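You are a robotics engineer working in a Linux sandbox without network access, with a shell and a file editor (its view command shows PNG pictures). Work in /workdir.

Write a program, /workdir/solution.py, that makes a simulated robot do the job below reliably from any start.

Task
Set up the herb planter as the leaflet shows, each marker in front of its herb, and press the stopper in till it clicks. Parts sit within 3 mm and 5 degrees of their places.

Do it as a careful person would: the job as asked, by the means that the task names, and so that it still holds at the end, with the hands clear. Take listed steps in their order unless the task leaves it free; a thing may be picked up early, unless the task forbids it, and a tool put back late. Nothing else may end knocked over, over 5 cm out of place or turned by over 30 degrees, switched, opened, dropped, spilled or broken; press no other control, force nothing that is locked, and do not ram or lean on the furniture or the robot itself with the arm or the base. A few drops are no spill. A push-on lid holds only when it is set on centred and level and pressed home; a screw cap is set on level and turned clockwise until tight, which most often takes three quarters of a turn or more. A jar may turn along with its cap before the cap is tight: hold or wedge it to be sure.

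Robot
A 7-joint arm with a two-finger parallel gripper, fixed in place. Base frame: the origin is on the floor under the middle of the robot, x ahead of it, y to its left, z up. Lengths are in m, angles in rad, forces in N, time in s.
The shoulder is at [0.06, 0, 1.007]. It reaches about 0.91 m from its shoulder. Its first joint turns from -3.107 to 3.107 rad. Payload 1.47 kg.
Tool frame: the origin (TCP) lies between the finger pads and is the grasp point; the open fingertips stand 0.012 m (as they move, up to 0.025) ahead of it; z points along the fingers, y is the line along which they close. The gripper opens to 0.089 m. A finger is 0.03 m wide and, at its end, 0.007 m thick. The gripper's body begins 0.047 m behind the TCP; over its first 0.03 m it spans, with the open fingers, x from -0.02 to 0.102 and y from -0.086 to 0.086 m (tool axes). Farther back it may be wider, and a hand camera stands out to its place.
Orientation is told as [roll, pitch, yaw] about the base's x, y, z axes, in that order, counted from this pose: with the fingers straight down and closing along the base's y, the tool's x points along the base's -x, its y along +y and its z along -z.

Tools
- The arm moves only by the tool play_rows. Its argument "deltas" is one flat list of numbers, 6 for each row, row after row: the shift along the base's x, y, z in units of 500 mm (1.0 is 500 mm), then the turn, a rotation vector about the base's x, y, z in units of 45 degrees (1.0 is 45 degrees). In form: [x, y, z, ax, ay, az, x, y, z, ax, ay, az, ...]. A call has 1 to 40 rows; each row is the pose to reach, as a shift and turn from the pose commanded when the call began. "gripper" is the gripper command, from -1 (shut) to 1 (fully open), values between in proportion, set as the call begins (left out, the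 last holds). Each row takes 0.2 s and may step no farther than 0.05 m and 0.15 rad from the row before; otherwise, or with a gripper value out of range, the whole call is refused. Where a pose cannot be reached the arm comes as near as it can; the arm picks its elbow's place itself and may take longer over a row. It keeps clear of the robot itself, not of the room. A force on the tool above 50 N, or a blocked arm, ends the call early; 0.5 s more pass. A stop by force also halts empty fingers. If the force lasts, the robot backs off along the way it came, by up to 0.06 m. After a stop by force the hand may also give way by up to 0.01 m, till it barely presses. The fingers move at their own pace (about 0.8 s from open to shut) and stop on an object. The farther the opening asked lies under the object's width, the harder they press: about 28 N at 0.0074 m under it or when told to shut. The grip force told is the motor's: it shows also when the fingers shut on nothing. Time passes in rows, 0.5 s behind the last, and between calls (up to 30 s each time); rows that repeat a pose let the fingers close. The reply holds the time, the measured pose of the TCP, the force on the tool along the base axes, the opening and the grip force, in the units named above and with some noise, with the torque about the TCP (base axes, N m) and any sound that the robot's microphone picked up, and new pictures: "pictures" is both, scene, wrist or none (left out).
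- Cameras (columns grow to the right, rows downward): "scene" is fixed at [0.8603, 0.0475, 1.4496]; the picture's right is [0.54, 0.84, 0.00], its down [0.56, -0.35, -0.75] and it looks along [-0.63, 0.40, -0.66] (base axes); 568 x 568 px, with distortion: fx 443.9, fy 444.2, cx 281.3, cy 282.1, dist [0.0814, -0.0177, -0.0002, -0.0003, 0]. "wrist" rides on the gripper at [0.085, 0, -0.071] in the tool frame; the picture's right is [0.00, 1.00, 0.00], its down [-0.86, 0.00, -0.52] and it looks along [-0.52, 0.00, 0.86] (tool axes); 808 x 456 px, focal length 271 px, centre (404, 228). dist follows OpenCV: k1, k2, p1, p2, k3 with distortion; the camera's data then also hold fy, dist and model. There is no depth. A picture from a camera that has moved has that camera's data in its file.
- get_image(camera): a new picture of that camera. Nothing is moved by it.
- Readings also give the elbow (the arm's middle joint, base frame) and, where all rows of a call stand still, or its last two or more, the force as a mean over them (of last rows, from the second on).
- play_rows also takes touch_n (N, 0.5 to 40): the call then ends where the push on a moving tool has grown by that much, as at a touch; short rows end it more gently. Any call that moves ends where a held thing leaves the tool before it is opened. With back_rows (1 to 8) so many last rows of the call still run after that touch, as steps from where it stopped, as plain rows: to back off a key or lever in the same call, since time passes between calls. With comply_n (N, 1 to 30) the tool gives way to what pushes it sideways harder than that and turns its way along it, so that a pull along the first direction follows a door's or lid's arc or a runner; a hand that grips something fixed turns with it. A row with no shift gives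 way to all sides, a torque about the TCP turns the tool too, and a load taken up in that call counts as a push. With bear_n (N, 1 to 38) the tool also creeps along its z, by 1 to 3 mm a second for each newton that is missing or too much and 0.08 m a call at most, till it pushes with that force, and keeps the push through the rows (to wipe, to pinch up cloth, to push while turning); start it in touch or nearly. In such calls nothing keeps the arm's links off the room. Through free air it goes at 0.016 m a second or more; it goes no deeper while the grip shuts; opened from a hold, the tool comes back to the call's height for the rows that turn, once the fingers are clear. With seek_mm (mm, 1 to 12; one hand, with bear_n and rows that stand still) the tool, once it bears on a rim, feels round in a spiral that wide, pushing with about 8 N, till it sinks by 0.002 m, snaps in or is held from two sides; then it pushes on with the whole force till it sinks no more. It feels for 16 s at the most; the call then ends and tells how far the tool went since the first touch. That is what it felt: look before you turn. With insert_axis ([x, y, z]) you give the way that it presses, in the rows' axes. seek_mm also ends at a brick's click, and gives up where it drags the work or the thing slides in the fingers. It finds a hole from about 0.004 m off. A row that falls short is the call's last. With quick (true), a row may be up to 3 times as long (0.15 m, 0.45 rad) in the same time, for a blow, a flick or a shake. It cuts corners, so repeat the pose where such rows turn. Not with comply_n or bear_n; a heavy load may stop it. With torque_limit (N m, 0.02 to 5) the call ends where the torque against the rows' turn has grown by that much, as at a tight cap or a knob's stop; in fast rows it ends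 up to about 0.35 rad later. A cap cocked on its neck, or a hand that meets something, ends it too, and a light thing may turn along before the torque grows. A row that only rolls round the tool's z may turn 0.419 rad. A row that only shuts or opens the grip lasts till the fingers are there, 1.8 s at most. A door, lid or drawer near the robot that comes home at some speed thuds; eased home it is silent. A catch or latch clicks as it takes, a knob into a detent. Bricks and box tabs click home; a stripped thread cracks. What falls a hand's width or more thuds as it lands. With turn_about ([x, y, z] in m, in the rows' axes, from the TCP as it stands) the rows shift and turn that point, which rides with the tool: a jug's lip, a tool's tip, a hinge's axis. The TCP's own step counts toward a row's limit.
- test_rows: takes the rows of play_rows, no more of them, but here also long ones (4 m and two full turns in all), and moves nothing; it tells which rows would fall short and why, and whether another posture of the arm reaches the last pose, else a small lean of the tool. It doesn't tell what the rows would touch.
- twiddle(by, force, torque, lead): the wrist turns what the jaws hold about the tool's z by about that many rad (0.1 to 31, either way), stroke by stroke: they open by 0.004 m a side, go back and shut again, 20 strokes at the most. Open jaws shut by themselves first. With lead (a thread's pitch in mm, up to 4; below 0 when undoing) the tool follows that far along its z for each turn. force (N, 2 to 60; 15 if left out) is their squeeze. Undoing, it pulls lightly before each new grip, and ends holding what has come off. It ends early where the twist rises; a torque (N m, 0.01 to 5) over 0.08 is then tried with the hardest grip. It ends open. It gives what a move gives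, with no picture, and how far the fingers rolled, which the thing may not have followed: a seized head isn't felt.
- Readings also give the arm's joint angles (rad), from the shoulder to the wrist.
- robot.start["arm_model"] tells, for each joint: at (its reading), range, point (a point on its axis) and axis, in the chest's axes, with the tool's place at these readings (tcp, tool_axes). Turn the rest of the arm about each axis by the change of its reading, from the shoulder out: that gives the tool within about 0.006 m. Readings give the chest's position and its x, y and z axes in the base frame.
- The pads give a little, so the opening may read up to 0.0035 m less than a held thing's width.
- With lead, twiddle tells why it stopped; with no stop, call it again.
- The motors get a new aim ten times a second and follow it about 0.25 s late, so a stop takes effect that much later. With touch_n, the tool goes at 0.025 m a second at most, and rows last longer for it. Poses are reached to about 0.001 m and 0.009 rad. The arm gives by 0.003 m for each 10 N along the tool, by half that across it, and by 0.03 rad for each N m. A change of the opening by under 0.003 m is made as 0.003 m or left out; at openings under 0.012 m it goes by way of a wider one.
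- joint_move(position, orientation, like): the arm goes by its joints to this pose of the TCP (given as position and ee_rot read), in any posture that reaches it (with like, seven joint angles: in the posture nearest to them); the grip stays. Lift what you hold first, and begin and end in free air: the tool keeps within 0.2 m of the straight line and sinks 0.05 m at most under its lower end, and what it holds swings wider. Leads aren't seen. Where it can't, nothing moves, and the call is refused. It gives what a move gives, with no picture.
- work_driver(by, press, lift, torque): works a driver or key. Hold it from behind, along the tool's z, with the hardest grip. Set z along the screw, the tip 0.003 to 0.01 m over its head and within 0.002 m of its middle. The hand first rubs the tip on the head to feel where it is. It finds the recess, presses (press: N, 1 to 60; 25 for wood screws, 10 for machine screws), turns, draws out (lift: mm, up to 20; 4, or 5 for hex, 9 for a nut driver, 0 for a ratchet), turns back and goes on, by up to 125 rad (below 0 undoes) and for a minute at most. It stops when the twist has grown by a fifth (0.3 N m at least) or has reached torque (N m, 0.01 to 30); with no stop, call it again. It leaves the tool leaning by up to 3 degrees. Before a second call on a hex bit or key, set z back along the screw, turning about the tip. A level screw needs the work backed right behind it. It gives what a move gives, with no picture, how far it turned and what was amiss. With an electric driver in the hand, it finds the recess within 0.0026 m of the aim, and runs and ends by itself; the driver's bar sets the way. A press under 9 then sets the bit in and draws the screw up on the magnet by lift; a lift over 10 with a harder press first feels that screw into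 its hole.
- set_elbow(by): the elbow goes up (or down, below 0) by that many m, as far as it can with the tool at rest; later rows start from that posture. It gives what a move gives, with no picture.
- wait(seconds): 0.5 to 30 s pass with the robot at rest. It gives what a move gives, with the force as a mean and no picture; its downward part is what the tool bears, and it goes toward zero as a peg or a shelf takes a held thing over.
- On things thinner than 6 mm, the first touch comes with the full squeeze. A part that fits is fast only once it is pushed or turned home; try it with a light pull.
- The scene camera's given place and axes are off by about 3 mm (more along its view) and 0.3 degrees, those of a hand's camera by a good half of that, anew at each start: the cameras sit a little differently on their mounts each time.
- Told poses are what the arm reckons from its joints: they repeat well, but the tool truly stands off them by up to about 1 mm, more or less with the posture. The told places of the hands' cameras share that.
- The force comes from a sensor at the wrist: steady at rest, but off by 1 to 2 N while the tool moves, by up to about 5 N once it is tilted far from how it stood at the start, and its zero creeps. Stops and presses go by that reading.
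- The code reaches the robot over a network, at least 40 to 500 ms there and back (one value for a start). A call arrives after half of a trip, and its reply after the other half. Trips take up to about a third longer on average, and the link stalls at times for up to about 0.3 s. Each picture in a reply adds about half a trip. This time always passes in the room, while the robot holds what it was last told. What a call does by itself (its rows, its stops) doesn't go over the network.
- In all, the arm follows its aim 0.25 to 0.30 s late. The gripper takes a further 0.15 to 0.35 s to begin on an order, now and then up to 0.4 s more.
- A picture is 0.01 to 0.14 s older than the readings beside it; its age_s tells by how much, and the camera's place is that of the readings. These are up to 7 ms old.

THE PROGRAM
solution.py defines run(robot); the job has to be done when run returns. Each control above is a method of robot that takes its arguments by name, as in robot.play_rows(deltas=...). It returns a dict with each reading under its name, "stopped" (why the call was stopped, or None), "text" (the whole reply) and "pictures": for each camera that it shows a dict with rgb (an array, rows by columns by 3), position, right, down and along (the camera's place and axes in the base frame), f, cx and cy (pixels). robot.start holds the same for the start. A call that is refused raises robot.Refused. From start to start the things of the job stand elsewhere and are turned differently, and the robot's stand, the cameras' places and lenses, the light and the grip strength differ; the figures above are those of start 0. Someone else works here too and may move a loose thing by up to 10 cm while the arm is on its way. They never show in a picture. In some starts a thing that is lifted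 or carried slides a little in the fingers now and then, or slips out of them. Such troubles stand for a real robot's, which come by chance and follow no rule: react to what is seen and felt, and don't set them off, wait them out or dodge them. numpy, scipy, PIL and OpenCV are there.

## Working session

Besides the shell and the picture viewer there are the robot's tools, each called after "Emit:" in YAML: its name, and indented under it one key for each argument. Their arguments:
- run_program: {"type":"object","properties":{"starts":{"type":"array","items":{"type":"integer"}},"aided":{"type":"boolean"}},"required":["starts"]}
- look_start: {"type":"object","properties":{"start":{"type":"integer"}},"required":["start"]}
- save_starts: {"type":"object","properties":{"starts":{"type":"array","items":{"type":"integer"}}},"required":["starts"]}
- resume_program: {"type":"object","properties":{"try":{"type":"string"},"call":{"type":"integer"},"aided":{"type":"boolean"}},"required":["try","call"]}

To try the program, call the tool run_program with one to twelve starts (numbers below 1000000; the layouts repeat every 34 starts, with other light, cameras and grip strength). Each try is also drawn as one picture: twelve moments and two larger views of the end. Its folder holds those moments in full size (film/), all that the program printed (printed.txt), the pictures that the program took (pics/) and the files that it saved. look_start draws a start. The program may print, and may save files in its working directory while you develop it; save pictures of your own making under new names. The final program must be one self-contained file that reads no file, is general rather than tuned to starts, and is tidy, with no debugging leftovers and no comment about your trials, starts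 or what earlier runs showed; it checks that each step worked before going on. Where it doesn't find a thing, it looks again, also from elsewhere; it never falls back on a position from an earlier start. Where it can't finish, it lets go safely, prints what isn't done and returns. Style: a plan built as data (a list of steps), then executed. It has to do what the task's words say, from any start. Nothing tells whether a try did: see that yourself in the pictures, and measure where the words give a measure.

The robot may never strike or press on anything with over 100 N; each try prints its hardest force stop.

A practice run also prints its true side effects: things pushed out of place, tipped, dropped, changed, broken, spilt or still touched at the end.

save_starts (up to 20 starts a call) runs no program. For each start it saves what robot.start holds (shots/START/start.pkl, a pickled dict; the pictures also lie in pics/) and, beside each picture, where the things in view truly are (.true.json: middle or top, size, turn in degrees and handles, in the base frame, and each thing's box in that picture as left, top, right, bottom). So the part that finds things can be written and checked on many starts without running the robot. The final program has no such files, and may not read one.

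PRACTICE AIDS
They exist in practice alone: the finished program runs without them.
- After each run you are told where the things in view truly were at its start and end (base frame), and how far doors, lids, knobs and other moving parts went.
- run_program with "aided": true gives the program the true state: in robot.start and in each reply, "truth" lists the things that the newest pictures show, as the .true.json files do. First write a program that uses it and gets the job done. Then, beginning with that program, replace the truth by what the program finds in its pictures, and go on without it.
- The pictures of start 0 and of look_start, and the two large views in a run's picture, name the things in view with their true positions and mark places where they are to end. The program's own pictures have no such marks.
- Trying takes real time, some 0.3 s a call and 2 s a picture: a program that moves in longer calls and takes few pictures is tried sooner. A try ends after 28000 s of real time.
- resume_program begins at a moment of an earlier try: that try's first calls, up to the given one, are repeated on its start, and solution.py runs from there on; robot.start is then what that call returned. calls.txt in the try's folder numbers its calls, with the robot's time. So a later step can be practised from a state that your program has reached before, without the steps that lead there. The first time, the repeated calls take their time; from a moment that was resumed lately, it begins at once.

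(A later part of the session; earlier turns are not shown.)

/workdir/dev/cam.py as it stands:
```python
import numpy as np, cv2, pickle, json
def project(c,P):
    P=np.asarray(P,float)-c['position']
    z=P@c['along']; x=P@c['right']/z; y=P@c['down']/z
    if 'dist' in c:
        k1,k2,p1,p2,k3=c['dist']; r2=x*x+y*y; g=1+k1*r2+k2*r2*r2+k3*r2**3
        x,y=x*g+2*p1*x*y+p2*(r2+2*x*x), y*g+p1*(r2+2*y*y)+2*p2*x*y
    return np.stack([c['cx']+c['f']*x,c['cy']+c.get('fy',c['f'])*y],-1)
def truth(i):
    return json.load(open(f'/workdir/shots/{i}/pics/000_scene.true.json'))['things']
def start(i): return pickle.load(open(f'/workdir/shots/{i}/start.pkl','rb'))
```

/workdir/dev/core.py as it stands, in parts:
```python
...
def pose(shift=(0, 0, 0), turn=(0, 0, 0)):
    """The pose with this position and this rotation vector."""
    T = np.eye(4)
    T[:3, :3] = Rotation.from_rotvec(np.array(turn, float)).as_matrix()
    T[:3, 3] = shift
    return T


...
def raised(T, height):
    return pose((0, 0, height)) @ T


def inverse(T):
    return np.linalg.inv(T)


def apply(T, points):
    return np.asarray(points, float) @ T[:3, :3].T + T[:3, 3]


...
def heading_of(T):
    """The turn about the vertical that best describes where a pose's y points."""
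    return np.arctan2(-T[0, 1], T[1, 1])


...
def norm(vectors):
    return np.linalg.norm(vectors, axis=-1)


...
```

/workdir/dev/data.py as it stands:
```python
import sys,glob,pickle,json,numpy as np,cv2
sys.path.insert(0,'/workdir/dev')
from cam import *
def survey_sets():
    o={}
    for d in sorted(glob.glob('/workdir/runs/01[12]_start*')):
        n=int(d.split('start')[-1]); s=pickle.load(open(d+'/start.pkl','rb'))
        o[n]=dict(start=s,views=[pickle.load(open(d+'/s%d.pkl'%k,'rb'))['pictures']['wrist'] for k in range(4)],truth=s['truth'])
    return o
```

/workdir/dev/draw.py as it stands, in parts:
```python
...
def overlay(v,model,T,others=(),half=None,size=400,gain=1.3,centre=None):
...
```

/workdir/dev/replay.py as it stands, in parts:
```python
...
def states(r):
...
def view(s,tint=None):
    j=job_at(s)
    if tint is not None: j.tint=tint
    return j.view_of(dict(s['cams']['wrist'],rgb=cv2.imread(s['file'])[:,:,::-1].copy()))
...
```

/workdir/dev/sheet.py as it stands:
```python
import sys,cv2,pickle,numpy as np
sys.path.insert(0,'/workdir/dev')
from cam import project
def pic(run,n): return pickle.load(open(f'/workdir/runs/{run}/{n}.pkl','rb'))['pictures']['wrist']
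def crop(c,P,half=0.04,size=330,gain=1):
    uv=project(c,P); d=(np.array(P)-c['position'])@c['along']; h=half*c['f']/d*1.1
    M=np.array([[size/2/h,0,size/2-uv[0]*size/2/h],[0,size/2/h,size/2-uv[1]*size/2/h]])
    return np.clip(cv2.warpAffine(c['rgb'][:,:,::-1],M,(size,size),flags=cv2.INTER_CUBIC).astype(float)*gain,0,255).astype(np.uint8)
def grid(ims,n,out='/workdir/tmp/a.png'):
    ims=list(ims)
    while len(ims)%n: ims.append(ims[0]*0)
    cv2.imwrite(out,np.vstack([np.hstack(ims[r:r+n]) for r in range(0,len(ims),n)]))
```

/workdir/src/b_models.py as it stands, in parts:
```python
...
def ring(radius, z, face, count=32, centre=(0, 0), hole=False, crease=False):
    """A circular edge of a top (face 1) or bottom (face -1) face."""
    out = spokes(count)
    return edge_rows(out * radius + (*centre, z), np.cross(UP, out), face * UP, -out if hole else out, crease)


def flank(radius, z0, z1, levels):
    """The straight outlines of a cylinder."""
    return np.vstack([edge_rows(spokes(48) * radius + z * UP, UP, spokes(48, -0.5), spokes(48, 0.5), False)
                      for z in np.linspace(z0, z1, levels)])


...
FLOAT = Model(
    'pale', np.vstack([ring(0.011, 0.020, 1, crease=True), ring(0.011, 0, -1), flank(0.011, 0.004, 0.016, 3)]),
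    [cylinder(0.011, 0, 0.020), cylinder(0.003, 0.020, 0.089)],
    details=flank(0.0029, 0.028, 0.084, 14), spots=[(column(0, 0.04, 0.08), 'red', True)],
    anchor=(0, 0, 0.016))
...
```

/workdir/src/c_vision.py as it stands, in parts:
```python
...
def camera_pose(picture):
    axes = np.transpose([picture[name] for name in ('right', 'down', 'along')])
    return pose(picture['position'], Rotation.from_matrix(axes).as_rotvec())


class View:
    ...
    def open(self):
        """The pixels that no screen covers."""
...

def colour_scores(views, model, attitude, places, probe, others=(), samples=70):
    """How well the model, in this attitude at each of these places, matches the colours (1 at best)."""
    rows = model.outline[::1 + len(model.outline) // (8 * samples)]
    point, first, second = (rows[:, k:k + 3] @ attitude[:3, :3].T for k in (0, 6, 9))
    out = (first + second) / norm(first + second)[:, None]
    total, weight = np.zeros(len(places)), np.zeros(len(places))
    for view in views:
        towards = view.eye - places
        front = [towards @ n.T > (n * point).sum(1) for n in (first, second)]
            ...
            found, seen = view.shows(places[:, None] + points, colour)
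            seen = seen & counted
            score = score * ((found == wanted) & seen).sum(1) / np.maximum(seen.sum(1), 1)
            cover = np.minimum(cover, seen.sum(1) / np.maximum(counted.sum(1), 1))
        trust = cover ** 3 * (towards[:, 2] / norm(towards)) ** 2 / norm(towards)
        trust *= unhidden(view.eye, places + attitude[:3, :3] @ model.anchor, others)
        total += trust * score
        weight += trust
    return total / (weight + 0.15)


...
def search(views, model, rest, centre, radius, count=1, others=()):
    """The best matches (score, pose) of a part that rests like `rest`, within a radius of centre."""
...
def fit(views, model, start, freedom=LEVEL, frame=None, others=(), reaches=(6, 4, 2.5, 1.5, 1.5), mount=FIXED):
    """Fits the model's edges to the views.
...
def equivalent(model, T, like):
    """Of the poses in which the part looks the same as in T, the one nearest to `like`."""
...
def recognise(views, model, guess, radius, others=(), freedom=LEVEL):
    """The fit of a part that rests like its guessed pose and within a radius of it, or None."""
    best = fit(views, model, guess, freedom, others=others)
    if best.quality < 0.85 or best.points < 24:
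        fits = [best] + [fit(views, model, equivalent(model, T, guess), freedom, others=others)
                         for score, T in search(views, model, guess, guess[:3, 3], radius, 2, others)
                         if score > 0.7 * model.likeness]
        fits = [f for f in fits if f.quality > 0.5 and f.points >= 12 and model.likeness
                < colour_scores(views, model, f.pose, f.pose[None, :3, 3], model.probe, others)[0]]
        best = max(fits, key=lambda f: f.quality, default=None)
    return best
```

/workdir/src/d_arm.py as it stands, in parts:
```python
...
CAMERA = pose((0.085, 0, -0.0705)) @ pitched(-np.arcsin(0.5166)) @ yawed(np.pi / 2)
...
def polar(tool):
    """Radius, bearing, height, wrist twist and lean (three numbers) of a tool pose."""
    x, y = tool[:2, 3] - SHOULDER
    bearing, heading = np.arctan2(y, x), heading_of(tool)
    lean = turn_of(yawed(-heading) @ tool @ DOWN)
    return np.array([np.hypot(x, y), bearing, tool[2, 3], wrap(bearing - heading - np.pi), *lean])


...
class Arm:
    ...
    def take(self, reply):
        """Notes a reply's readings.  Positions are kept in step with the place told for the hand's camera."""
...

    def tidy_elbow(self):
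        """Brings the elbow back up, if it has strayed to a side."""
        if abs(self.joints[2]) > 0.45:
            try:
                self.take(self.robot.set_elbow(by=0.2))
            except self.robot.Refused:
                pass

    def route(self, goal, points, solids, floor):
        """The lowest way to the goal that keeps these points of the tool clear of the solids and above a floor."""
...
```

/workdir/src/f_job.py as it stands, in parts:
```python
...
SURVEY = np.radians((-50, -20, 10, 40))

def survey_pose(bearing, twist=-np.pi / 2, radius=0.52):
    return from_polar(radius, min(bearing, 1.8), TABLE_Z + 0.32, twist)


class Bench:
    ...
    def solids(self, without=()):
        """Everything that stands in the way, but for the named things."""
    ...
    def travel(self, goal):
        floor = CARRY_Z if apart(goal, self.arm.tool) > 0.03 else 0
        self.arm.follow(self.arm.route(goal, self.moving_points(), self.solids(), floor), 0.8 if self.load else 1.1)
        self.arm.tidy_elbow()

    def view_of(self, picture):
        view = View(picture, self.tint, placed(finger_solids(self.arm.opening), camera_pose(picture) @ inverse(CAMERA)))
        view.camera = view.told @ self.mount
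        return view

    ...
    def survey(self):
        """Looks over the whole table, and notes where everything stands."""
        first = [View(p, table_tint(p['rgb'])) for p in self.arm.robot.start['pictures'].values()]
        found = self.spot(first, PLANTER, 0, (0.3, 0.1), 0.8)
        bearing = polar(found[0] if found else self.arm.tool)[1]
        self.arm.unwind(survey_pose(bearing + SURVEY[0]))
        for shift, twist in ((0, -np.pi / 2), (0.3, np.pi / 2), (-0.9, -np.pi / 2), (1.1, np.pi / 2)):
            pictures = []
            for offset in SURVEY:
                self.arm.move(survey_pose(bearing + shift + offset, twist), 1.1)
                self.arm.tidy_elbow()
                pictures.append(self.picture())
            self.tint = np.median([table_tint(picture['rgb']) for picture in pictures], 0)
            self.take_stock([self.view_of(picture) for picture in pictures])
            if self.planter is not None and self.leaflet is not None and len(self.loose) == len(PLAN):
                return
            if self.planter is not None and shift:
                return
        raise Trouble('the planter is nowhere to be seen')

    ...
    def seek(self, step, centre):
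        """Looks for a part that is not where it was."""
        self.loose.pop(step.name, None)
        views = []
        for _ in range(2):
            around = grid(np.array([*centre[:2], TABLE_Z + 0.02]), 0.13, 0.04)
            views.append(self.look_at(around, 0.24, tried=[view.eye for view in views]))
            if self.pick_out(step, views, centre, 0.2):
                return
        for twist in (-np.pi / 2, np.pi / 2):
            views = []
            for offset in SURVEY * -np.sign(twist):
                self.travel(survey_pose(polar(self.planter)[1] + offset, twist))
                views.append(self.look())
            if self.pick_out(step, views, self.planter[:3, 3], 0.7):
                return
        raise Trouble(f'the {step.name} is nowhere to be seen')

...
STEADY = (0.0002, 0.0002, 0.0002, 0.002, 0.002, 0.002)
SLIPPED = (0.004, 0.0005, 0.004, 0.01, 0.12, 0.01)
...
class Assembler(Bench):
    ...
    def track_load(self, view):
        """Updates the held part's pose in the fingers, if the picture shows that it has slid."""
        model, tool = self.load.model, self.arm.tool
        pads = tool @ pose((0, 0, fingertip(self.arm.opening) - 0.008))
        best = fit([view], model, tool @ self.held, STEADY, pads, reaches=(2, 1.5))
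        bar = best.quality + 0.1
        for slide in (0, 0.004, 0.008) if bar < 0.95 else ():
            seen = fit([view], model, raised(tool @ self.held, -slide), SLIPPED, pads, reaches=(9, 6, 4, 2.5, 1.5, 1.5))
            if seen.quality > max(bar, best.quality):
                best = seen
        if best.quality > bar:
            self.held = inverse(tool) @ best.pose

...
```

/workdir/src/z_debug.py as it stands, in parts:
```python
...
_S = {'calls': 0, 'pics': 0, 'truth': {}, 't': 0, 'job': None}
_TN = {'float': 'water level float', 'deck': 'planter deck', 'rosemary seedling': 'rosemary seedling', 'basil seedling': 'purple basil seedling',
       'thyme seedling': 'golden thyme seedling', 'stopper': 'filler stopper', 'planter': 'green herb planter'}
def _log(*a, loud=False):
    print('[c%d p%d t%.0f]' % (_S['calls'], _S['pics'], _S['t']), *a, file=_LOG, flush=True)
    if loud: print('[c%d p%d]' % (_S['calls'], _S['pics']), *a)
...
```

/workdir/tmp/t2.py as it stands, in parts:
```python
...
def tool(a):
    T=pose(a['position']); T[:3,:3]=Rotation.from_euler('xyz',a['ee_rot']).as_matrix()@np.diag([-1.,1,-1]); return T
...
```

```bash
cd /workdir && cat src/z_debug.py; cat dev/replay.py; cat dev/mk.sh; cat tmp/t1.py; ls dev tmp runs
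```

```text
# ---- debugging
import time as _time, pickle as _pickle, traceback as _tb
np.set_printoptions(precision=1, suppress=True, linewidth=220)
_LOG = open('log.txt', 'w')
_S = {'calls': 0, 'pics': 0, 'truth': {}, 't': 0, 'job': None}
_TN = {'float': 'water level float', 'deck': 'planter deck', 'rosemary seedling': 'rosemary seedling', 'basil seedling': 'purple basil seedling',
       'thyme seedling': 'golden thyme seedling', 'stopper': 'filler stopper', 'planter': 'green herb planter'}
def _log(*a, loud=False):
    print('[c%d p%d t%.0f]' % (_S['calls'], _S['pics'], _S['t']), *a, file=_LOG, flush=True)
    if loud: print('[c%d p%d]' % (_S['calls'], _S['pics']), *a)
def _p(T): return None if T is None else '%s h%.1f l%.1f' % (T[:3, 3] * 1000, np.degrees(heading_of(T)), np.degrees(min(lean_of(T), np.pi - lean_of(T))))
def _e(T): return None if T is None else '%s r%s' % (T[:3, 3] * 1000, np.degrees(turn_of(T)))
def _name(m):
    for k, s in STEPS.items():
        if s.model is m: return k
    return 'planter' if m is PLANTER else 'leaflet'
def _true(name, near):
    n = 'planting cup' if name.endswith('cup') else _TN.get(name, name)
    c = [t for t in _S['truth'] if t['name'] == n]
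    if not c: return ''
    t = min(c, key=lambda t: norm(np.array(t['centre']) - near[:3, 3]))
    h = t['size'][2] / 2
    return 'TRUE d%s yaw %s tilt %s' % ((np.array(t['centre']) - apply(near, (0, 0, h))) * 1000, t['yaw'], t['tilt'])
def _wrap(cls, name, fn):
    old = getattr(cls, name) if cls else globals()[name]
    new = lambda *a, **k: fn(old, *a, **k)
    setattr(cls, name, new) if cls else globals().__setitem__(name, new)
def _take(old, self, r):
    if 'time' in r: _S['t'] = r['time']
    if r is not self.robot.start: _S['calls'] += 1
    if r.get('pictures'):
        _S['pics'] += 1
        _S['truth'] = r.get('truth') or {}
    old(self, r)
    if r.get('pictures') and _S['job'] is not None:
        j = _S['job']
        _pickle.dump(dict(tool=self.tool, opening=self.opening, mount=j.mount, tint=j.tint, planter=j.planter, leaflet=j.leaflet, loose=dict(j.loose), fitted=dict(j.fitted),
                          load=j.load and j.load.name, held=j.held, truth=r.get('truth'), cams={k: {a: b for a, b in v.items() if a != 'rgb'} for k, v in r['pictures'].items()}), _ST); _ST.flush()
    if r['stopped'] or 'heard' in r['text']:
        _log('   stop:', r['stopped'], [l for l in r['text'].split('\n') if 'heard' in l], 'F', r['force'], 'w', r['gripper_width'], _p(self.tool))
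    return r
_ST = open('states.pkl', 'wb')
_wrap(Arm, 'take', _take)
def _fit(old, views, model, start, freedom=LEVEL, *a, **k):
    f = old(views, model, start, freedom, *a, **k)
    _log('      fit', _name(model), len(views), 'q%.2f n%d' % (f.quality, f.points), _p(f.pose), 'd', _e(inverse(start) @ f.pose), _true(_name(model), f.pose))
    return f
_wrap(None, 'fit', _fit)
def _search(old, views, model, *a, **k):
    t = _time.time(); r = old(views, model, *a, **k)
    _log('      search', _name(model), len(views), ['%.2f %s' % (s, _p(T)) for s, T in r], '%.1fs' % (_time.time() - t))
    return r
_wrap(None, 'search', _search)
def _show(fmt):
    def fn(old, self, *a, **k):
        t = _time.time(); r = old(self, *a, **k); _log('  ', old.__name__, fmt(self, r, *a, **k), '%.1fs' % (_time.time() - t)); return r
    return fn
_wrap(Bench, 'calibrate', _show(lambda s, r: (_e(s.mount), turn_of(s.mount) * 1000)))
_wrap(Bench, 'travel', _show(lambda s, r, g: (_p(g), np.round(s.arm.joints, 2).tolist())))
_wrap(Bench, 'orient_planter', _show(lambda s, r: _p(s.planter)))
_wrap(Arm, 'lower', _show(lambda s, r, d, f, *a: ('%.1f' % (d * 1000), f, _p(s.tool), r['force'])))
_wrap(Arm, 'set_opening', _show(lambda s, r, o: (o, s.opening)))
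_wrap(Assembler, 'choose_grasp', _show(lambda s, r, st: (st.name, r[0].width, _p(r[2] @ inverse(r[1])), np.round(polar(r[2] @ inverse(r[1])), 2).tolist())))
_wrap(Assembler, 'line_up', _show(lambda s, r, st, seat, h, o: (r, _e(inverse(s.planter @ seat) @ s.arm.tool @ s.held))))
_wrap(Assembler, 'inspect', _show(lambda s, r, st, v: (st.name, None if r is None else _e(inverse(pose(st.seat) @ yawed(heading_of(r))) @ r))))
def _track(old, self, view):
    h = self.held; r = old(self, view)
    if h is not self.held: _log('   SLID', self.load.name, _e(inverse(h) @ self.held), loud=True)
    return r
_wrap(Assembler, 'track_load', _track)
def _do(old, self, step):
    _log('== ', step.name); return old(self, step)
_wrap(Assembler, 'do', _do)
def _init(old, self, robot):
    old(self, robot); _S['job'] = self
_wrap(Bench, '__init__', _init)
def _tr(self, *a):
    Exception.__init__(self, *a); _log('TROUBLE', *a, [f.name for f in _tb.extract_stack()[-9:-1] if f.name[0] not in '_<' and f.name != 'fn'], loud=True)
Trouble.__init__ = _tr
from core import *
from draw import overlay
from sheet import grid as sgrid
import pickle,glob,os,sys
np.set_printoptions(precision=2,suppress=True,linewidth=200)
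def rundir(r): return sorted(glob.glob('/workdir/runs/%s*'%r))[0] if not os.path.isdir(str(r)) else r
def states(r):
    d=rundir(r); f=open(d+'/states.pkl','rb'); o=[None,None]
    try:
        while True: o.append(pickle.load(f))
    except EOFError: pass
    files=sorted(glob.glob(d+'/pics/*_wrist.png')); k=1
    for s in o[2:]:
        if 'wrist' in s['cams']: s['file']=files[k]; k+=1
    return o
class Fake:
    def __init__(s): s.start=pickle.load(open('/workdir/shots/0/start.pkl','rb'))
def job_at(s):
    j=Assembler(Fake()); j.arm.tool=s['tool']; j.arm.opening=s['opening']
    for k in ('mount','tint','planter','leaflet','held'): setattr(j,k,s[k])
    j.loose=dict(s['loose']); j.fitted=dict(s['fitted']); j.load=STEPS.get(s['load'])
    return j
def view(s,tint=None):
    j=job_at(s)
    if tint is not None: j.tint=tint
    return j.view_of(dict(s['cams']['wrist'],rgb=cv2.imread(s['file'])[:,:,::-1].copy()))
def P(T): return '%s h%.1f l%.1f'%(T[:3,3]*1000,np.degrees(heading_of(T)),np.degrees(lean_of(T)))
def E(T): return '%s r%s'%(T[:3,3]*1000,np.degrees(turn_of(T)))
#!/bin/bash
# usage: mk.sh [dbg]
cd /workdir; cat src/[a-y]_*.py > dev/core.py; cp dev/core.py solution.py
if [ "$1" = dbg ]; then cat src/z_debug.py >> solution.py; fi
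from data import *
from core import *
import time,sys,os
def mkview(c,tint,opening=0.089):
    v=View(c,tint)
    if 'dist' not in c:
        tool=v.told@inverse(CAMERA); v.screens=[s.at(tool) for s in finger_solids(opening)]
    return v
M={'green herb planter':PLANTER,'planter deck':DECK,'water level float':FLOAT,'planting cup':CUP,'filler neck':NECK,'filler stopper':STOPPER,'rosemary seedling':seedling('dark leaves'),'purple basil seedling':seedling('purple leaves'),'golden thyme seedling':seedling('golden leaves'),'rosemary marker':marker('blue'),'basil marker':marker('purple'),'thyme marker':marker('yellow'),'leaflet':LEAFLET}
if __name__=='__main__':
  only=[int(a) for a in sys.argv[1:]]
  for n,d in survey_sets().items():
    if only and n not in only: continue
    tint=np.median([table_tint(c['rgb']) for c in d['views']],0)
    views=[mkview(c,tint) for c in d['views']]
    pl=d['truth'][0]['centre']; line='%d'%n; t0=time.time(); tt=[]
    for name,m in M.items():
        if os.environ.get('ONLY') and not any(w in name for w in os.environ['ONLY'].split(',')): continue
        T=[t for t in d['truth'] if t['name']==name]; k=max(len(T),1); t1=time.time()
        r=search(views,m,pose((0,0,TABLE_Z+(0.004 if 'marker' in name else 0))),pl,0.65,k+1); tt.append(time.time()-t1)
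        line=' |'+name.split()[-1][:3]
        for j,(s,P) in enumerate(r):
            if T and j<k:
                t=min(T,key=lambda t:norm(np.array(t['centre'][:2])-P[:2,3])); c=np.array(t['centre'][:2])
                if name=='leaflet': c=c-0.0965*yawed(np.radians(t['yaw']))[:2,1]
                line+=' %.2f/%dmm'%(s,1000*norm(c-P[:2,3]))
                if m.symmetry: line+='/%d'%np.degrees(wrap((turn_of(P)[2]-np.radians(t['yaw']))*m.symmetry)/m.symmetry)
            else: line+=' (%.2f)'%s
        print(line,'t%.1f'%tt[-1],end='',flush=True)
    print()
dev:
base.py
cam.py
core.py
data.py
draw.py
meas.py
mk.sh
py
replay.py
sheet.py

runs:
003_start7
004_start26
005_start2
006_start2
007_start2
008_start2
009_start8
010_start7
011_start34
011_start35
011_start36
012_start37
012_start50
012_start60
012_start61
012_start64
012_start65
012_start66
013_start7

tmp:
P.pkl
a.png
a1.py
col.py
col2.py
lay.py
m0.png
m1.png
m1.py
m2.png
m2.py
m3.png
mount2.pkl
o1.txt
o2.txt
r1.py
r2.py
t1.py
t2.py
t3.py
t4.py
t5.py
t6.py
t7.py
t8.py
t9.py
v1.py
v2.py
w0.png
```

```bash
cd /workdir && cat dev/draw.py dev/sheet.py; grep -n "float" runs/013_start7/log.txt | cut -c1-200 | head -60
```

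```text
from core import *
def overlay(v,model,T,others=(),half=None,size=400,gain=1.3,centre=None):
    P=apply(T,np.mean([s.frame[:3,3] for s in model.solids[:1]],0)) if centre is None else centre
    half=half or 1.3*norm(model.edges[:,:3]-model.edges[:,:3].mean(0)).max()
    uv=v.project(P); d=(P-v.eye)@v.camera[:3,2]; h=half*v.lens['f']/d
    k=size/2/h; A=np.array([[k,0,size/2-uv[0]*k],[0,k,size/2-uv[1]*k]])
    im=np.clip(cv2.warpAffine(v.lens['rgb'][:,:,::-1],A,(size,size),flags=cv2.INTER_CUBIC).astype(float)*gain,0,255).astype(np.uint8)
    pt,nr,found,cl=measure_edges(v,model,T,others,1.5)
    for p,f,c in zip(v.project(pt),found,cl):
        good=c>0.3 and norm(p-f)<0.8
        cv2.circle(im,tuple(np.round((A@[*p,1])*8).astype(int)),10,(0,255,0) if good else (0,0,255),-1,cv2.LINE_AA,3)
    return im
import sys,cv2,pickle,numpy as np
sys.path.insert(0,'/workdir/dev')
from cam import project
def pic(run,n): return pickle.load(open(f'/workdir/runs/{run}/{n}.pkl','rb'))['pictures']['wrist']
def crop(c,P,half=0.04,size=330,gain=1):
    uv=project(c,P); d=(np.array(P)-c['position'])@c['along']; h=half*c['f']/d*1.1
    M=np.array([[size/2/h,0,size/2-uv[0]*size/2/h],[0,size/2/h,size/2-uv[1]*size/2/h]])
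    return np.clip(cv2.warpAffine(c['rgb'][:,:,::-1],M,(size,size),flags=cv2.INTER_CUBIC).astype(float)*gain,0,255).astype(np.uint8)
def grid(ims,n,out='/workdir/tmp/a.png'):
    ims=list(ims)
    while len(ims)%n: ims.append(ims[0]*0)
    cv2.imwrite(out,np.vstack([np.hstack(ims[r:r+n]) for r in range(0,len(ims),n)]))
5:[c11 p5 t19]       search float 4 ['0.66 [495.  206.9 740. ] h-0.0 l0.0'] 1.7s
31:[c32 p14 t92] ==  float
32:[c32 p14 t92]    choose_grasp ('float', 0.006, '[495.  206.9 828.8] h90.0 l0.0', [0.48, 0.44, 0.83, 2.01, 0.0, -0.0, 0.0]) 4.2s
35:[c37 p15 t112]       fit float 1 q0.92 n76 [494.  207.5 740. ] h89.6 l0.0 d [0.6 1.  0. ] r[ 0.   0.  -0.4] TRUE d[ 1.  -0.5 -0.5] yaw -23.0 tilt 0
37:[c40 p16 t116]       fit float 1 q0.79 n76 [494.1 207.7 740. ] h89.4 l0.0 d [ 0.2 -0.1  0. ] r[ 0.   0.  -0.3] TRUE d[ 0.9 -0.7 -0.5] yaw -23.0 tilt 0
38:[c40 p16 t116]       search float 1 ['0.89 [494.  207.5 740. ] h89.6 l0.0'] 0.0s
39:[c40 p16 t116]       fit float 1 q0.79 n76 [494.1 207.7 740. ] h89.4 l0.0 d [ 0.2 -0.1  0. ] r[ 0.   0.  -0.3] TRUE d[ 0.9 -0.7 -0.5] yaw -23.0 tilt 0
42:[c44 p17 t122]       fit float 1 q0.89 n54 [493.1 207.8 740. ] h89.4 l0.0 d [0.1 1.  0. ] r[ 0. -0. -0.] TRUE d[ 1.9 -0.8  0.5] yaw -23.0 tilt 0
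44:[c48 p18 t134]       fit float 1 q0.51 n55 [481.4 356.  857. ] h136.9 l0.3 d [0.1 0.1 0. ] r[ 0. -0.  0.] TRUE d[ 1.7 -0.8  0.5] yaw 24.0 tilt 0
45:[c48 p18 t134]       fit float 1 q0.75 n54 [480.  357.  855.6] h136.9 l2.5 d [ 1.7  0.2 -1.4] r[ 0.1 -2.4 -0. ] TRUE d[ 1.6 -0.6  2. ] yaw 24.0 tilt 0
46:[c48 p18 t134]       fit float 1 q0.75 n54 [479.5 357.4 854.2] h136.9 l2.3 d [2.4 0.3 1.3] r[ 0.1 -2.2 -0. ] TRUE d[ 2.2 -1.1  3.3] yaw 24.0 tilt 0
47:[c48 p18 t134]       fit float 1 q0.74 n54 [478.9 357.9 852.5] h136.9 l2.1 d [3.2 0.3 3.5] r[ 0.2 -2.  -0. ] TRUE d[ 2.9 -1.8  5.1] yaw 24.0 tilt 0
48:[c48 p18 t134]    SLID float [ 2.4  0.3 -2.7] r[ 0.1 -2.2 -0. ]
59:[c55 p20 t149]       fit float 1 q0.73 n54 [482.7 355.  856.6] h-132.8 l0.2 d [-0.  -0.1  0. ] r[-0.  0.  0.] TRUE d[2.2 0.9 2.9] yaw 115.0 tilt 2
60:[c55 p20 t149]       fit float 1 q0.88 n55 [483.3 356.  859.3] h-132.8 l0.5 d [-1.2 -0.3  2.6] r[-0.1 -0.4 -0. ] TRUE d[ 1.4 -0.2  0.2] yaw 115.0 tilt 2
61:[c55 p20 t149]       fit float 1 q0.86 n54 [483.1 355.7 858.5] h-132.8 l0.5 d [-0.8 -0.3  5.8] r[-0.1 -0.4 -0. ] TRUE d[1.6 0.1 1. ] yaw 115.0 tilt 2
62:[c55 p20 t149]       fit float 1 q0.88 n54 [482.6 355.1 856.8] h-132.8 l0.3 d [-0.1 -0.2  8.2] r[-0.1 -0.1 -0. ] TRUE d[2.2 0.7 2.7] yaw 115.0 tilt 2
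63:[c55 p20 t149]    SLID float [-1.2 -0.3  2.6] r[-0.1 -0.4 -0. ]
68:[c57 p21 t154]       fit float 1 q0.78 n55 [482.6 354.5 761.6] h-133.3 l0.1 d [-0.1  0.  -0. ] r[0. 0. 0.] TRUE d[ 0.4 -0.5 -0.1] yaw 115.0 tilt 3
69:[c57 p21 t154]       fit float 1 q0.75 n55 [482.1 353.9 760.2] h-133.3 l0.1 d [ 0.7  0.1 -1.4] r[ 0.  -0.2 -0. ] TRUE d[0.9 0.  1.3] yaw 115.0 tilt 3
70:[c57 p21 t154]       fit float 1 q0.72 n56 [480.3 352.  757.8] h-133.3 l3.7 d [3.3 0.1 0.2] r[ 0.  -3.7 -0. ] TRUE d[ 0.7 -0.1  3.8] yaw 115.0 tilt 3
71:[c57 p21 t154]       fit float 1 q0.68 n56 [479.3 350.8 755.6] h-133.3 l4.8 d [4.9 0.2 2. ] r[ 0.1 -4.9 -0. ] TRUE d[1.2 0.5 6. ] yaw 115.0 tilt 3
78:[c60 p22 t159]       fit float 1 q0.85 n55 [482.3 354.7 857. ] h-132.8 l0.1 d [ 0. -0.  0.] r[-0. -0.  0.] TRUE d[ 0.8 -0.7 -0.5] yaw 115.0 tilt 3
83:[c62 p23 t164]       fit float 1 q0.77 n55 [482.3 354.4 761.6] h-133.3 l0.0 d [ 0.  0. -0.] r[ 0.  0. -0.] TRUE d[ 0.7 -0.4 -0.1] yaw 115.0 tilt 3
84:[c62 p23 t164]       fit float 1 q0.72 n54 [481.6 353.7 760.3] h-133.3 l0.6 d [ 1.   0.  -1.3] r[-0.  -0.6 -0. ] TRUE d[1.  0.  1.2] yaw 115.0 tilt 3
85:[c62 p23 t164]       fit float 1 q0.75 n55 [479.7 351.7 757.4] h-133.3 l3.8 d [ 3.7 -0.  -0.2] r[-0.  -3.8 -0. ] TRUE d[1.2 0.2 4.2] yaw 115.0 tilt 3
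86:[c62 p23 t164]       fit float 1 q0.79 n56 [478.8 350.8 755.2] h-133.3 l4.3 d [ 5.  -0.1  1.6] r[-0.1 -4.3 -0. ] TRUE d[1.9 0.8 6.4] yaw 115.0 tilt 3
93:[c65 p24 t169]       fit float 1 q0.91 n55 [482.  354.5 856.7] h-133.3 l0.0 d [ 0. -0.  0.] r[-0. -0.  0.] TRUE d[ 1.  -0.5 -0.2] yaw 115.0 tilt 3
98:[c67 p25 t173]       fit float 1 q0.65 n55 [482.1 355.3 761.7] h-132.8 l0.1 d [-0.1  0.1 -0.1] r[ 0.  0. -0.] TRUE d[ 0.8 -0.4 -1.2] yaw 118.0 tilt 2
99:[c67 p25 t173]       fit float 1 q0.73 n56 [481.1 354.2 758.8] h-132.8 l1.0 d [ 1.4  0.2 -2.9] r[ 0.1 -0.8 -0. ] TRUE d[1.4 0.3 1.7] yaw 118.0 tilt 2
100:[c67 p25 t173]       fit float 1 q0.70 n56 [480.2 353.3 757.3] h-132.8 l2.0 d [ 2.6  0.1 -0.4] r[ 0.  -1.8 -0. ] TRUE d[1.7 0.6 3.2] yaw 118.0 tilt 2
101:[c67 p25 t173]       fit float 1 q0.71 n55 [478.3 351.3 754.3] h-132.9 l5.1 d [5.5 0.1 0.6] r[ 0. -5. -0.] TRUE d[2.  0.8 6.4] yaw 118.0 tilt 2
```

```bash
cd /workdir && cat > tmp/f1.py <<'E'
from replay import *
S=states('013')
ims=[]
for p in (15,16,17,18,20,22):
    s=S[p]; v=view(s)
    T=s['loose']['float'] if s['load'] is None else S[18]['tool']@S[18]['held'] if p==18 else s['tool']@S[18]['held']
    o=overlay(v,FLOAT,T,half=0.02,size=420,gain=1.0)
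    ims.append(o)
sgrid(ims,3)
E
dev/py tmp/f1.py
```

```text
(no output)
```

View /workdir/tmp/a.png

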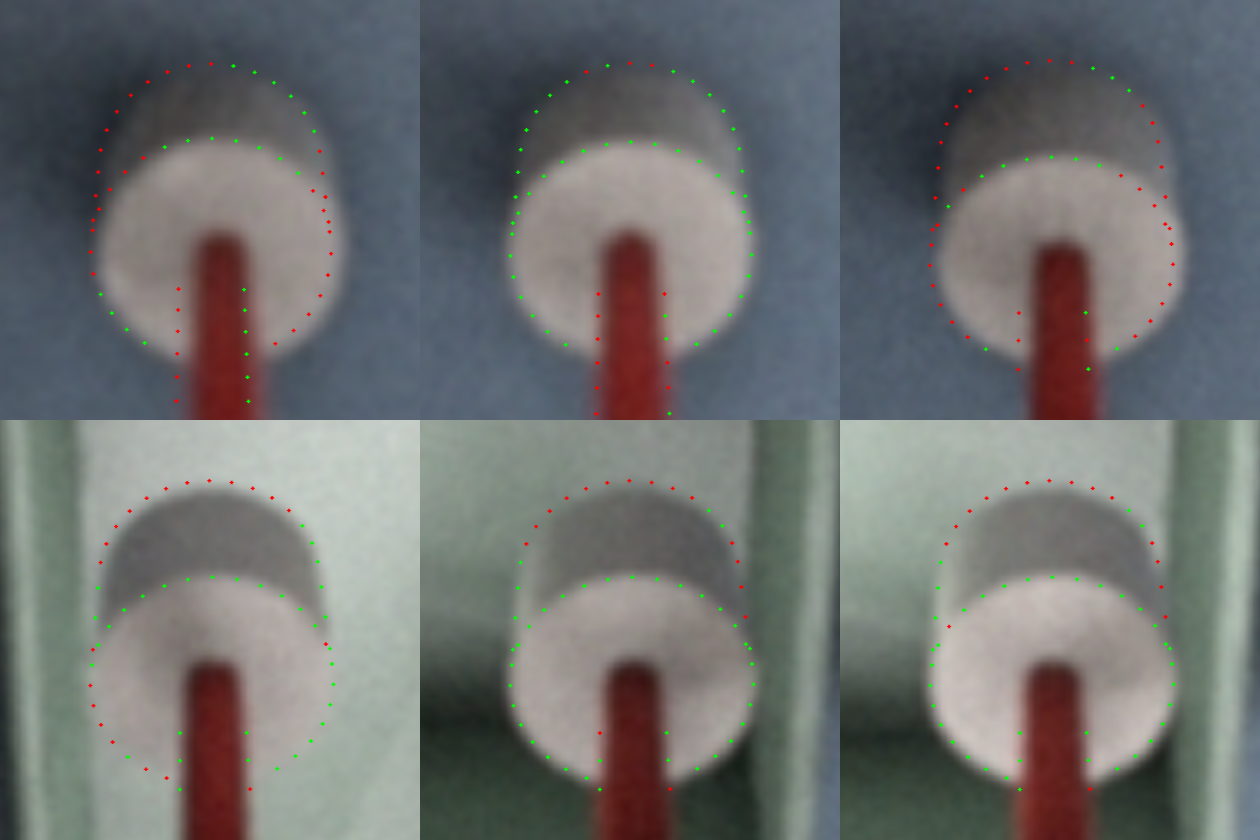

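```bash
cd /workdir && python3 - <<'E'
import re
def sub(f,a,b,n=1):
    s=open(f).read(); assert s.count(a)>=1,(f,a); open(f,'w').write(s.replace(a,b) if n==0 else s.replace(a,b,n))
sub('src/b_models.py',"ring(0.011, 0, -1), flank(0.011, 0.004, 0.016, 3)","ring(0.0102, 0, -1), flank(0.011, 0.004, 0.016, 3)")
sub('src/b_models.py',"flank(0.0029, 0.028, 0.084, 14)","flank(0.0028, 0.028, 0.084, 14)")
sub('src/c_vision.py',"def colour_scores(views, model, attitude, places, probe, others=(), samples=70):","def colour_scores(views, model, attitude, places, probe, others=(), samples=70, doubt=0.15):")
sub('src/c_vision.py',"return total / (weight + 0.15)","return total / (weight + doubt)")
sub('src/c_vision.py',"""    if best.quality < 0.85 or best.points < 24:
        fits = [best] + [fit(views, model, equivalent(model, T, guess), freedom, others=others)
                         for score, T in search(views, model, guess, guess[:3, 3], radius, 2, others)
                         if score > 0.7 * model.likeness]
        fits = [f for f in fits if f.quality > 0.5 and f.points >= 12 and model.likeness
                < colour_scores(views, model, f.pose, f.pose[None, :3, 3], model.probe, others)[0]]
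        best = max(fits, key=lambda f: f.quality, default=None)
    return best
""","""    if best.quality < 0.75 or best.points < 24:
        fits = [best] + [fit(views, model, equivalent(model, T, guess), freedom, others=others)
                         for score, T in search(views, model, guess, guess[:3, 3], radius, 2, others)
                         if score > 0.5 * model.likeness]
        fits = [f for f in fits if f.quality > 0.5 and f.points >= 12 and 0.7 * model.likeness
                < colour_scores(views, model, f.pose, f.pose[None, :3, 3], model.probe, doubt=1e-6)[0]]
        best = max(fits, key=lambda f: f.quality, default=None)
    return best
""")
sub('src/d_arm.py','''    def tidy_elbow(self):
        """Brings the elbow back up, if it has strayed to a side."""
        if abs(self.joints[2]) > 0.45:
            try:
                self.take(self.robot.set_elbow(by=0.2))
            except self.robot.Refused:
                pass

''','')
sub('src/f_job.py',"        self.arm.tidy_elbow()\n\n    def view_of","\n    def view_of")
sub('src/f_job.py',"                self.arm.tidy_elbow()\n","")
sub('src/f_job.py',"def survey_pose(bearing, twist=-np.pi / 2, radius=0.52):","def survey_pose(bearing, twist=np.pi / 2, radius=0.52):")
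sub('src/f_job.py',"((0, -np.pi / 2), (0.3, np.pi / 2), (-0.9, -np.pi / 2), (1.1, np.pi / 2))","((0, np.pi / 2), (0, -np.pi / 2), (-0.9, np.pi / 2), (1.1, -np.pi / 2))")
sub('src/f_job.py',"""            for offset in SURVEY:
                self.arm.move""","""            for offset in SURVEY * np.sign(twist):
                self.arm.move""")
sub('src/f_job.py',"if self.planter is not None and shift:","if self.planter is not None and twist < 0:")
sub('src/f_job.py',"""        for twist in (-np.pi / 2, np.pi / 2):
            views = []
            for offset in SURVEY * -np.sign(twist):""","""        for twist in (np.pi / 2, -np.pi / 2):
            views = []
            for offset in SURVEY * np.sign(twist):""")
sub('src/f_job.py','''        best = fit([view], model, tool @ self.held, STEADY, pads, reaches=(2, 1.5))
        bar = best.quality + 0.1
        for slide in (0, 0.004, 0.008) if bar < 0.95 else ():
            seen = fit([view], model, raised(tool @ self.held, -slide), SLIPPED, pads, reaches=(9, 6, 4, 2.5, 1.5, 1.5))
''','''        others = self.solids()
        best = fit([view], model, tool @ self.held, STEADY, pads, others, (2, 1.5))
        bar = best.quality + 0.25
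        for slide in (0, 0.004, 0.008) if bar < 0.9 else ():
            seen = fit([view], model, raised(tool @ self.held, -slide), SLIPPED, pads, others, (9, 6, 4, 2.5, 1.5, 1.5))
''')
E
grep -n "yaw=\|def survey_sets" -A12 dev/data.py | head -40; cat > tmp/f2.py <<'E'
from replay import *
S=states('013')
print(np.round(polar(S[2]['tool']),2), np.degrees(heading_of(S[2]['tool'])))
from data import survey_sets
d=survey_sets()
for n in list(d)[:2]:
    for c in d[n]['views']:
        print(n,np.round(polar(camera_pose(c)@inverse(CAMERA)),2), np.round(polar(pose(d[n]['truth'][0]['centre']))[:2],2))
E
dev/py tmp/f2.py
```

```text
4:def survey_sets():
5-    o={}
6-    for d in sorted(glob.glob('/workdir/runs/01[12]_start*')):
7-        n=int(d.split('start')[-1]); s=pickle.load(open(d+'/start.pkl','rb'))
8-        o[n]=dict(start=s,views=[pickle.load(open(d+'/s%d.pkl'%k,'rb'))['pictures']['wrist'] for k in range(4)],truth=s['truth'])
9-    return o
[ 0.52  0.02  1.06 -1.57  0.   -0.01 -0.  ] -88.75800236961139
34 [ 0.52  0.28  1.06  1.57 -0.   -0.    0.  ] [0.58 1.15]
34 [0.52 0.8  1.06 1.57 0.   0.   0.  ] [0.58 1.15]
34 [ 0.52  1.33  1.06  1.57  0.   -0.   -0.  ] [0.58 1.15]
34 [ 0.52  1.85  1.06  1.57 -0.   -0.    0.  ] [0.58 1.15]
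35 [ 0.52 -1.06  1.06  1.57  0.    0.    0.  ] [ 0.43 -0.19]
35 [ 0.52 -0.53  1.06  1.57  0.    0.    0.  ] [ 0.43 -0.19]
35 [ 0.52 -0.01  1.06  1.57 -0.   -0.01  0.  ] [ 0.43 -0.19]
35 [ 0.52  0.51  1.06  1.56  0.   -0.   -0.  ] [ 0.43 -0.19]
```

```bash
cd /workdir && python3 - <<'E'
def sub(f,a,b,n=1):
    s=open(f).read(); assert s.count(a)>=1,(f,a); open(f,'w').write(s.replace(a,b,n))
sub('src/z_debug.py',"    if r['stopped'] or 'heard' in r['text']:","""    if r.get('truth'):
        _watch(self, r['truth'])
    if r['stopped'] or 'heard' in r['text']:""")
sub('src/z_debug.py',"_ST = open(","""_LAST = {}
def _watch(arm, truth):
    j = _S['job']
    load = j and j.load and ('planting cup' if j.load.name.endswith('cup') else _TN.get(j.load.name, j.load.name))
    for t in truth:
        c = np.array(t['centre'])
        if t['name'] == load and norm(c - arm.tool[:3, 3]) < 0.12:
            exp = apply(j.held, (0, 0, t['size'][2] / 2)); d = (apply(inverse(arm.tool), c) - exp) * 1000
            if norm(d - _LAST.get('hand', (d, None))[0]) > 1.8 and _LAST['hand'][1] is j.load: _log('   truly in hand', load, d, 'was', _LAST['hand'][0], 'tilt', t['tilt'], 'yaw', t['yaw'], loud=True)
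            _LAST['hand'] = (d, j.load)
            _LAST.pop(t['name'], None)
        elif t['name'] != 'planting cup':
            if t['name'] in _LAST and norm(c - _LAST[t['name']]) > 0.004: _log('   truly moved', t['name'], (c - _LAST[t['name']]) * 1000, 'tilt', t['tilt'], 'yaw', t['yaw'], loud=True)
            _LAST[t['name']] = c
_ST = open(""")
E
dev/mk.sh dbg
```

```text
(no output)
```

Emit:
run_program:
  starts: [7]
  aided: true

```text
start 7: the program ran to its end; ended at 138 s after 53 calls; force stops 0; side effects: none; picture: runs/014_start7/film.png
truly, at the start (base frame, m): green herb planter middle [0.386, 0.406, 0.772], turned -43.0 degrees; water level float middle [0.495, 0.207, 0.784], turned -23.0 degrees; planter deck middle [0.285, 0.301, 0.757], turned -42.0 degrees; planting cup middle [0.104, 0.438, 0.766], turned -74.0 degrees; rosemary seedling middle [0.148, 0.552, 0.791], turned -52.0 degrees; rosemary marker middle [0.568, 0.199, 0.762], turned 52.0 degrees; planting cup middle [0.31, 0.613, 0.766], turned 48.0 degrees; purple basil seedling middle [0.107, 0.624, 0.791], turned 129.0 degrees; basil marker middle [0.486, 0.095, 0.762], turned 52.0 degrees; planting cup middle [0.491, 0.495, 0.766], turned 87.0 degrees; golden thyme seedling middle [0.231, 0.665, 0.791], turned 152.0 degrees; thyme marker middle [0.527, 0.147, 0.762], turned 52.0 degrees; filler neck middle [0.688, 0.139, 0.752], turned 135.0 degrees; filler stopper middle [0.657, 0.361, 0.749], turned -7.0 degrees; marker holder middle [0.527, 0.147, 0.749], turned -38.0 degrees
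truly, at the end (base frame, m): green herb planter middle [0.386, 0.406, 0.772], turned -43.0 degrees; water level float middle [0.483, 0.356, 0.789], turned 25.0 degrees; planter deck middle [0.285, 0.301, 0.757], turned -42.0 degrees; planting cup middle [0.104, 0.438, 0.766], turned -74.0 degrees; rosemary seedling middle [0.148, 0.552, 0.791], turned -52.0 degrees; rosemary marker middle [0.568, 0.199, 0.762], turned 52.0 degrees; planting cup middle [0.31, 0.613, 0.766], turned 48.0 degrees; purple basil seedling middle [0.107, 0.624, 0.791], turned 129.0 degrees; basil marker middle [0.486, 0.095, 0.762], turned 52.0 degrees; planting cup middle [0.491, 0.495, 0.766], turned 87.0 degrees; golden thyme seedling middle [0.231, 0.665, 0.791], turned 152.0 degrees; thyme marker middle [0.527, 0.147, 0.762], turned 52.0 degrees; filler stopper middle [0.657, 0.361, 0.749], turned -7.0 degrees; marker holder middle [0.527, 0.147, 0.749], turned -38.0 degrees; leaflet middle [0.598, 0.689, 0.873], turned -35.0 degrees
[c53 p23] TROUBLE the deck cannot be reached ['run', 'do', 'pick', 'choose_grasp']
Not done: the deck cannot be reached
```

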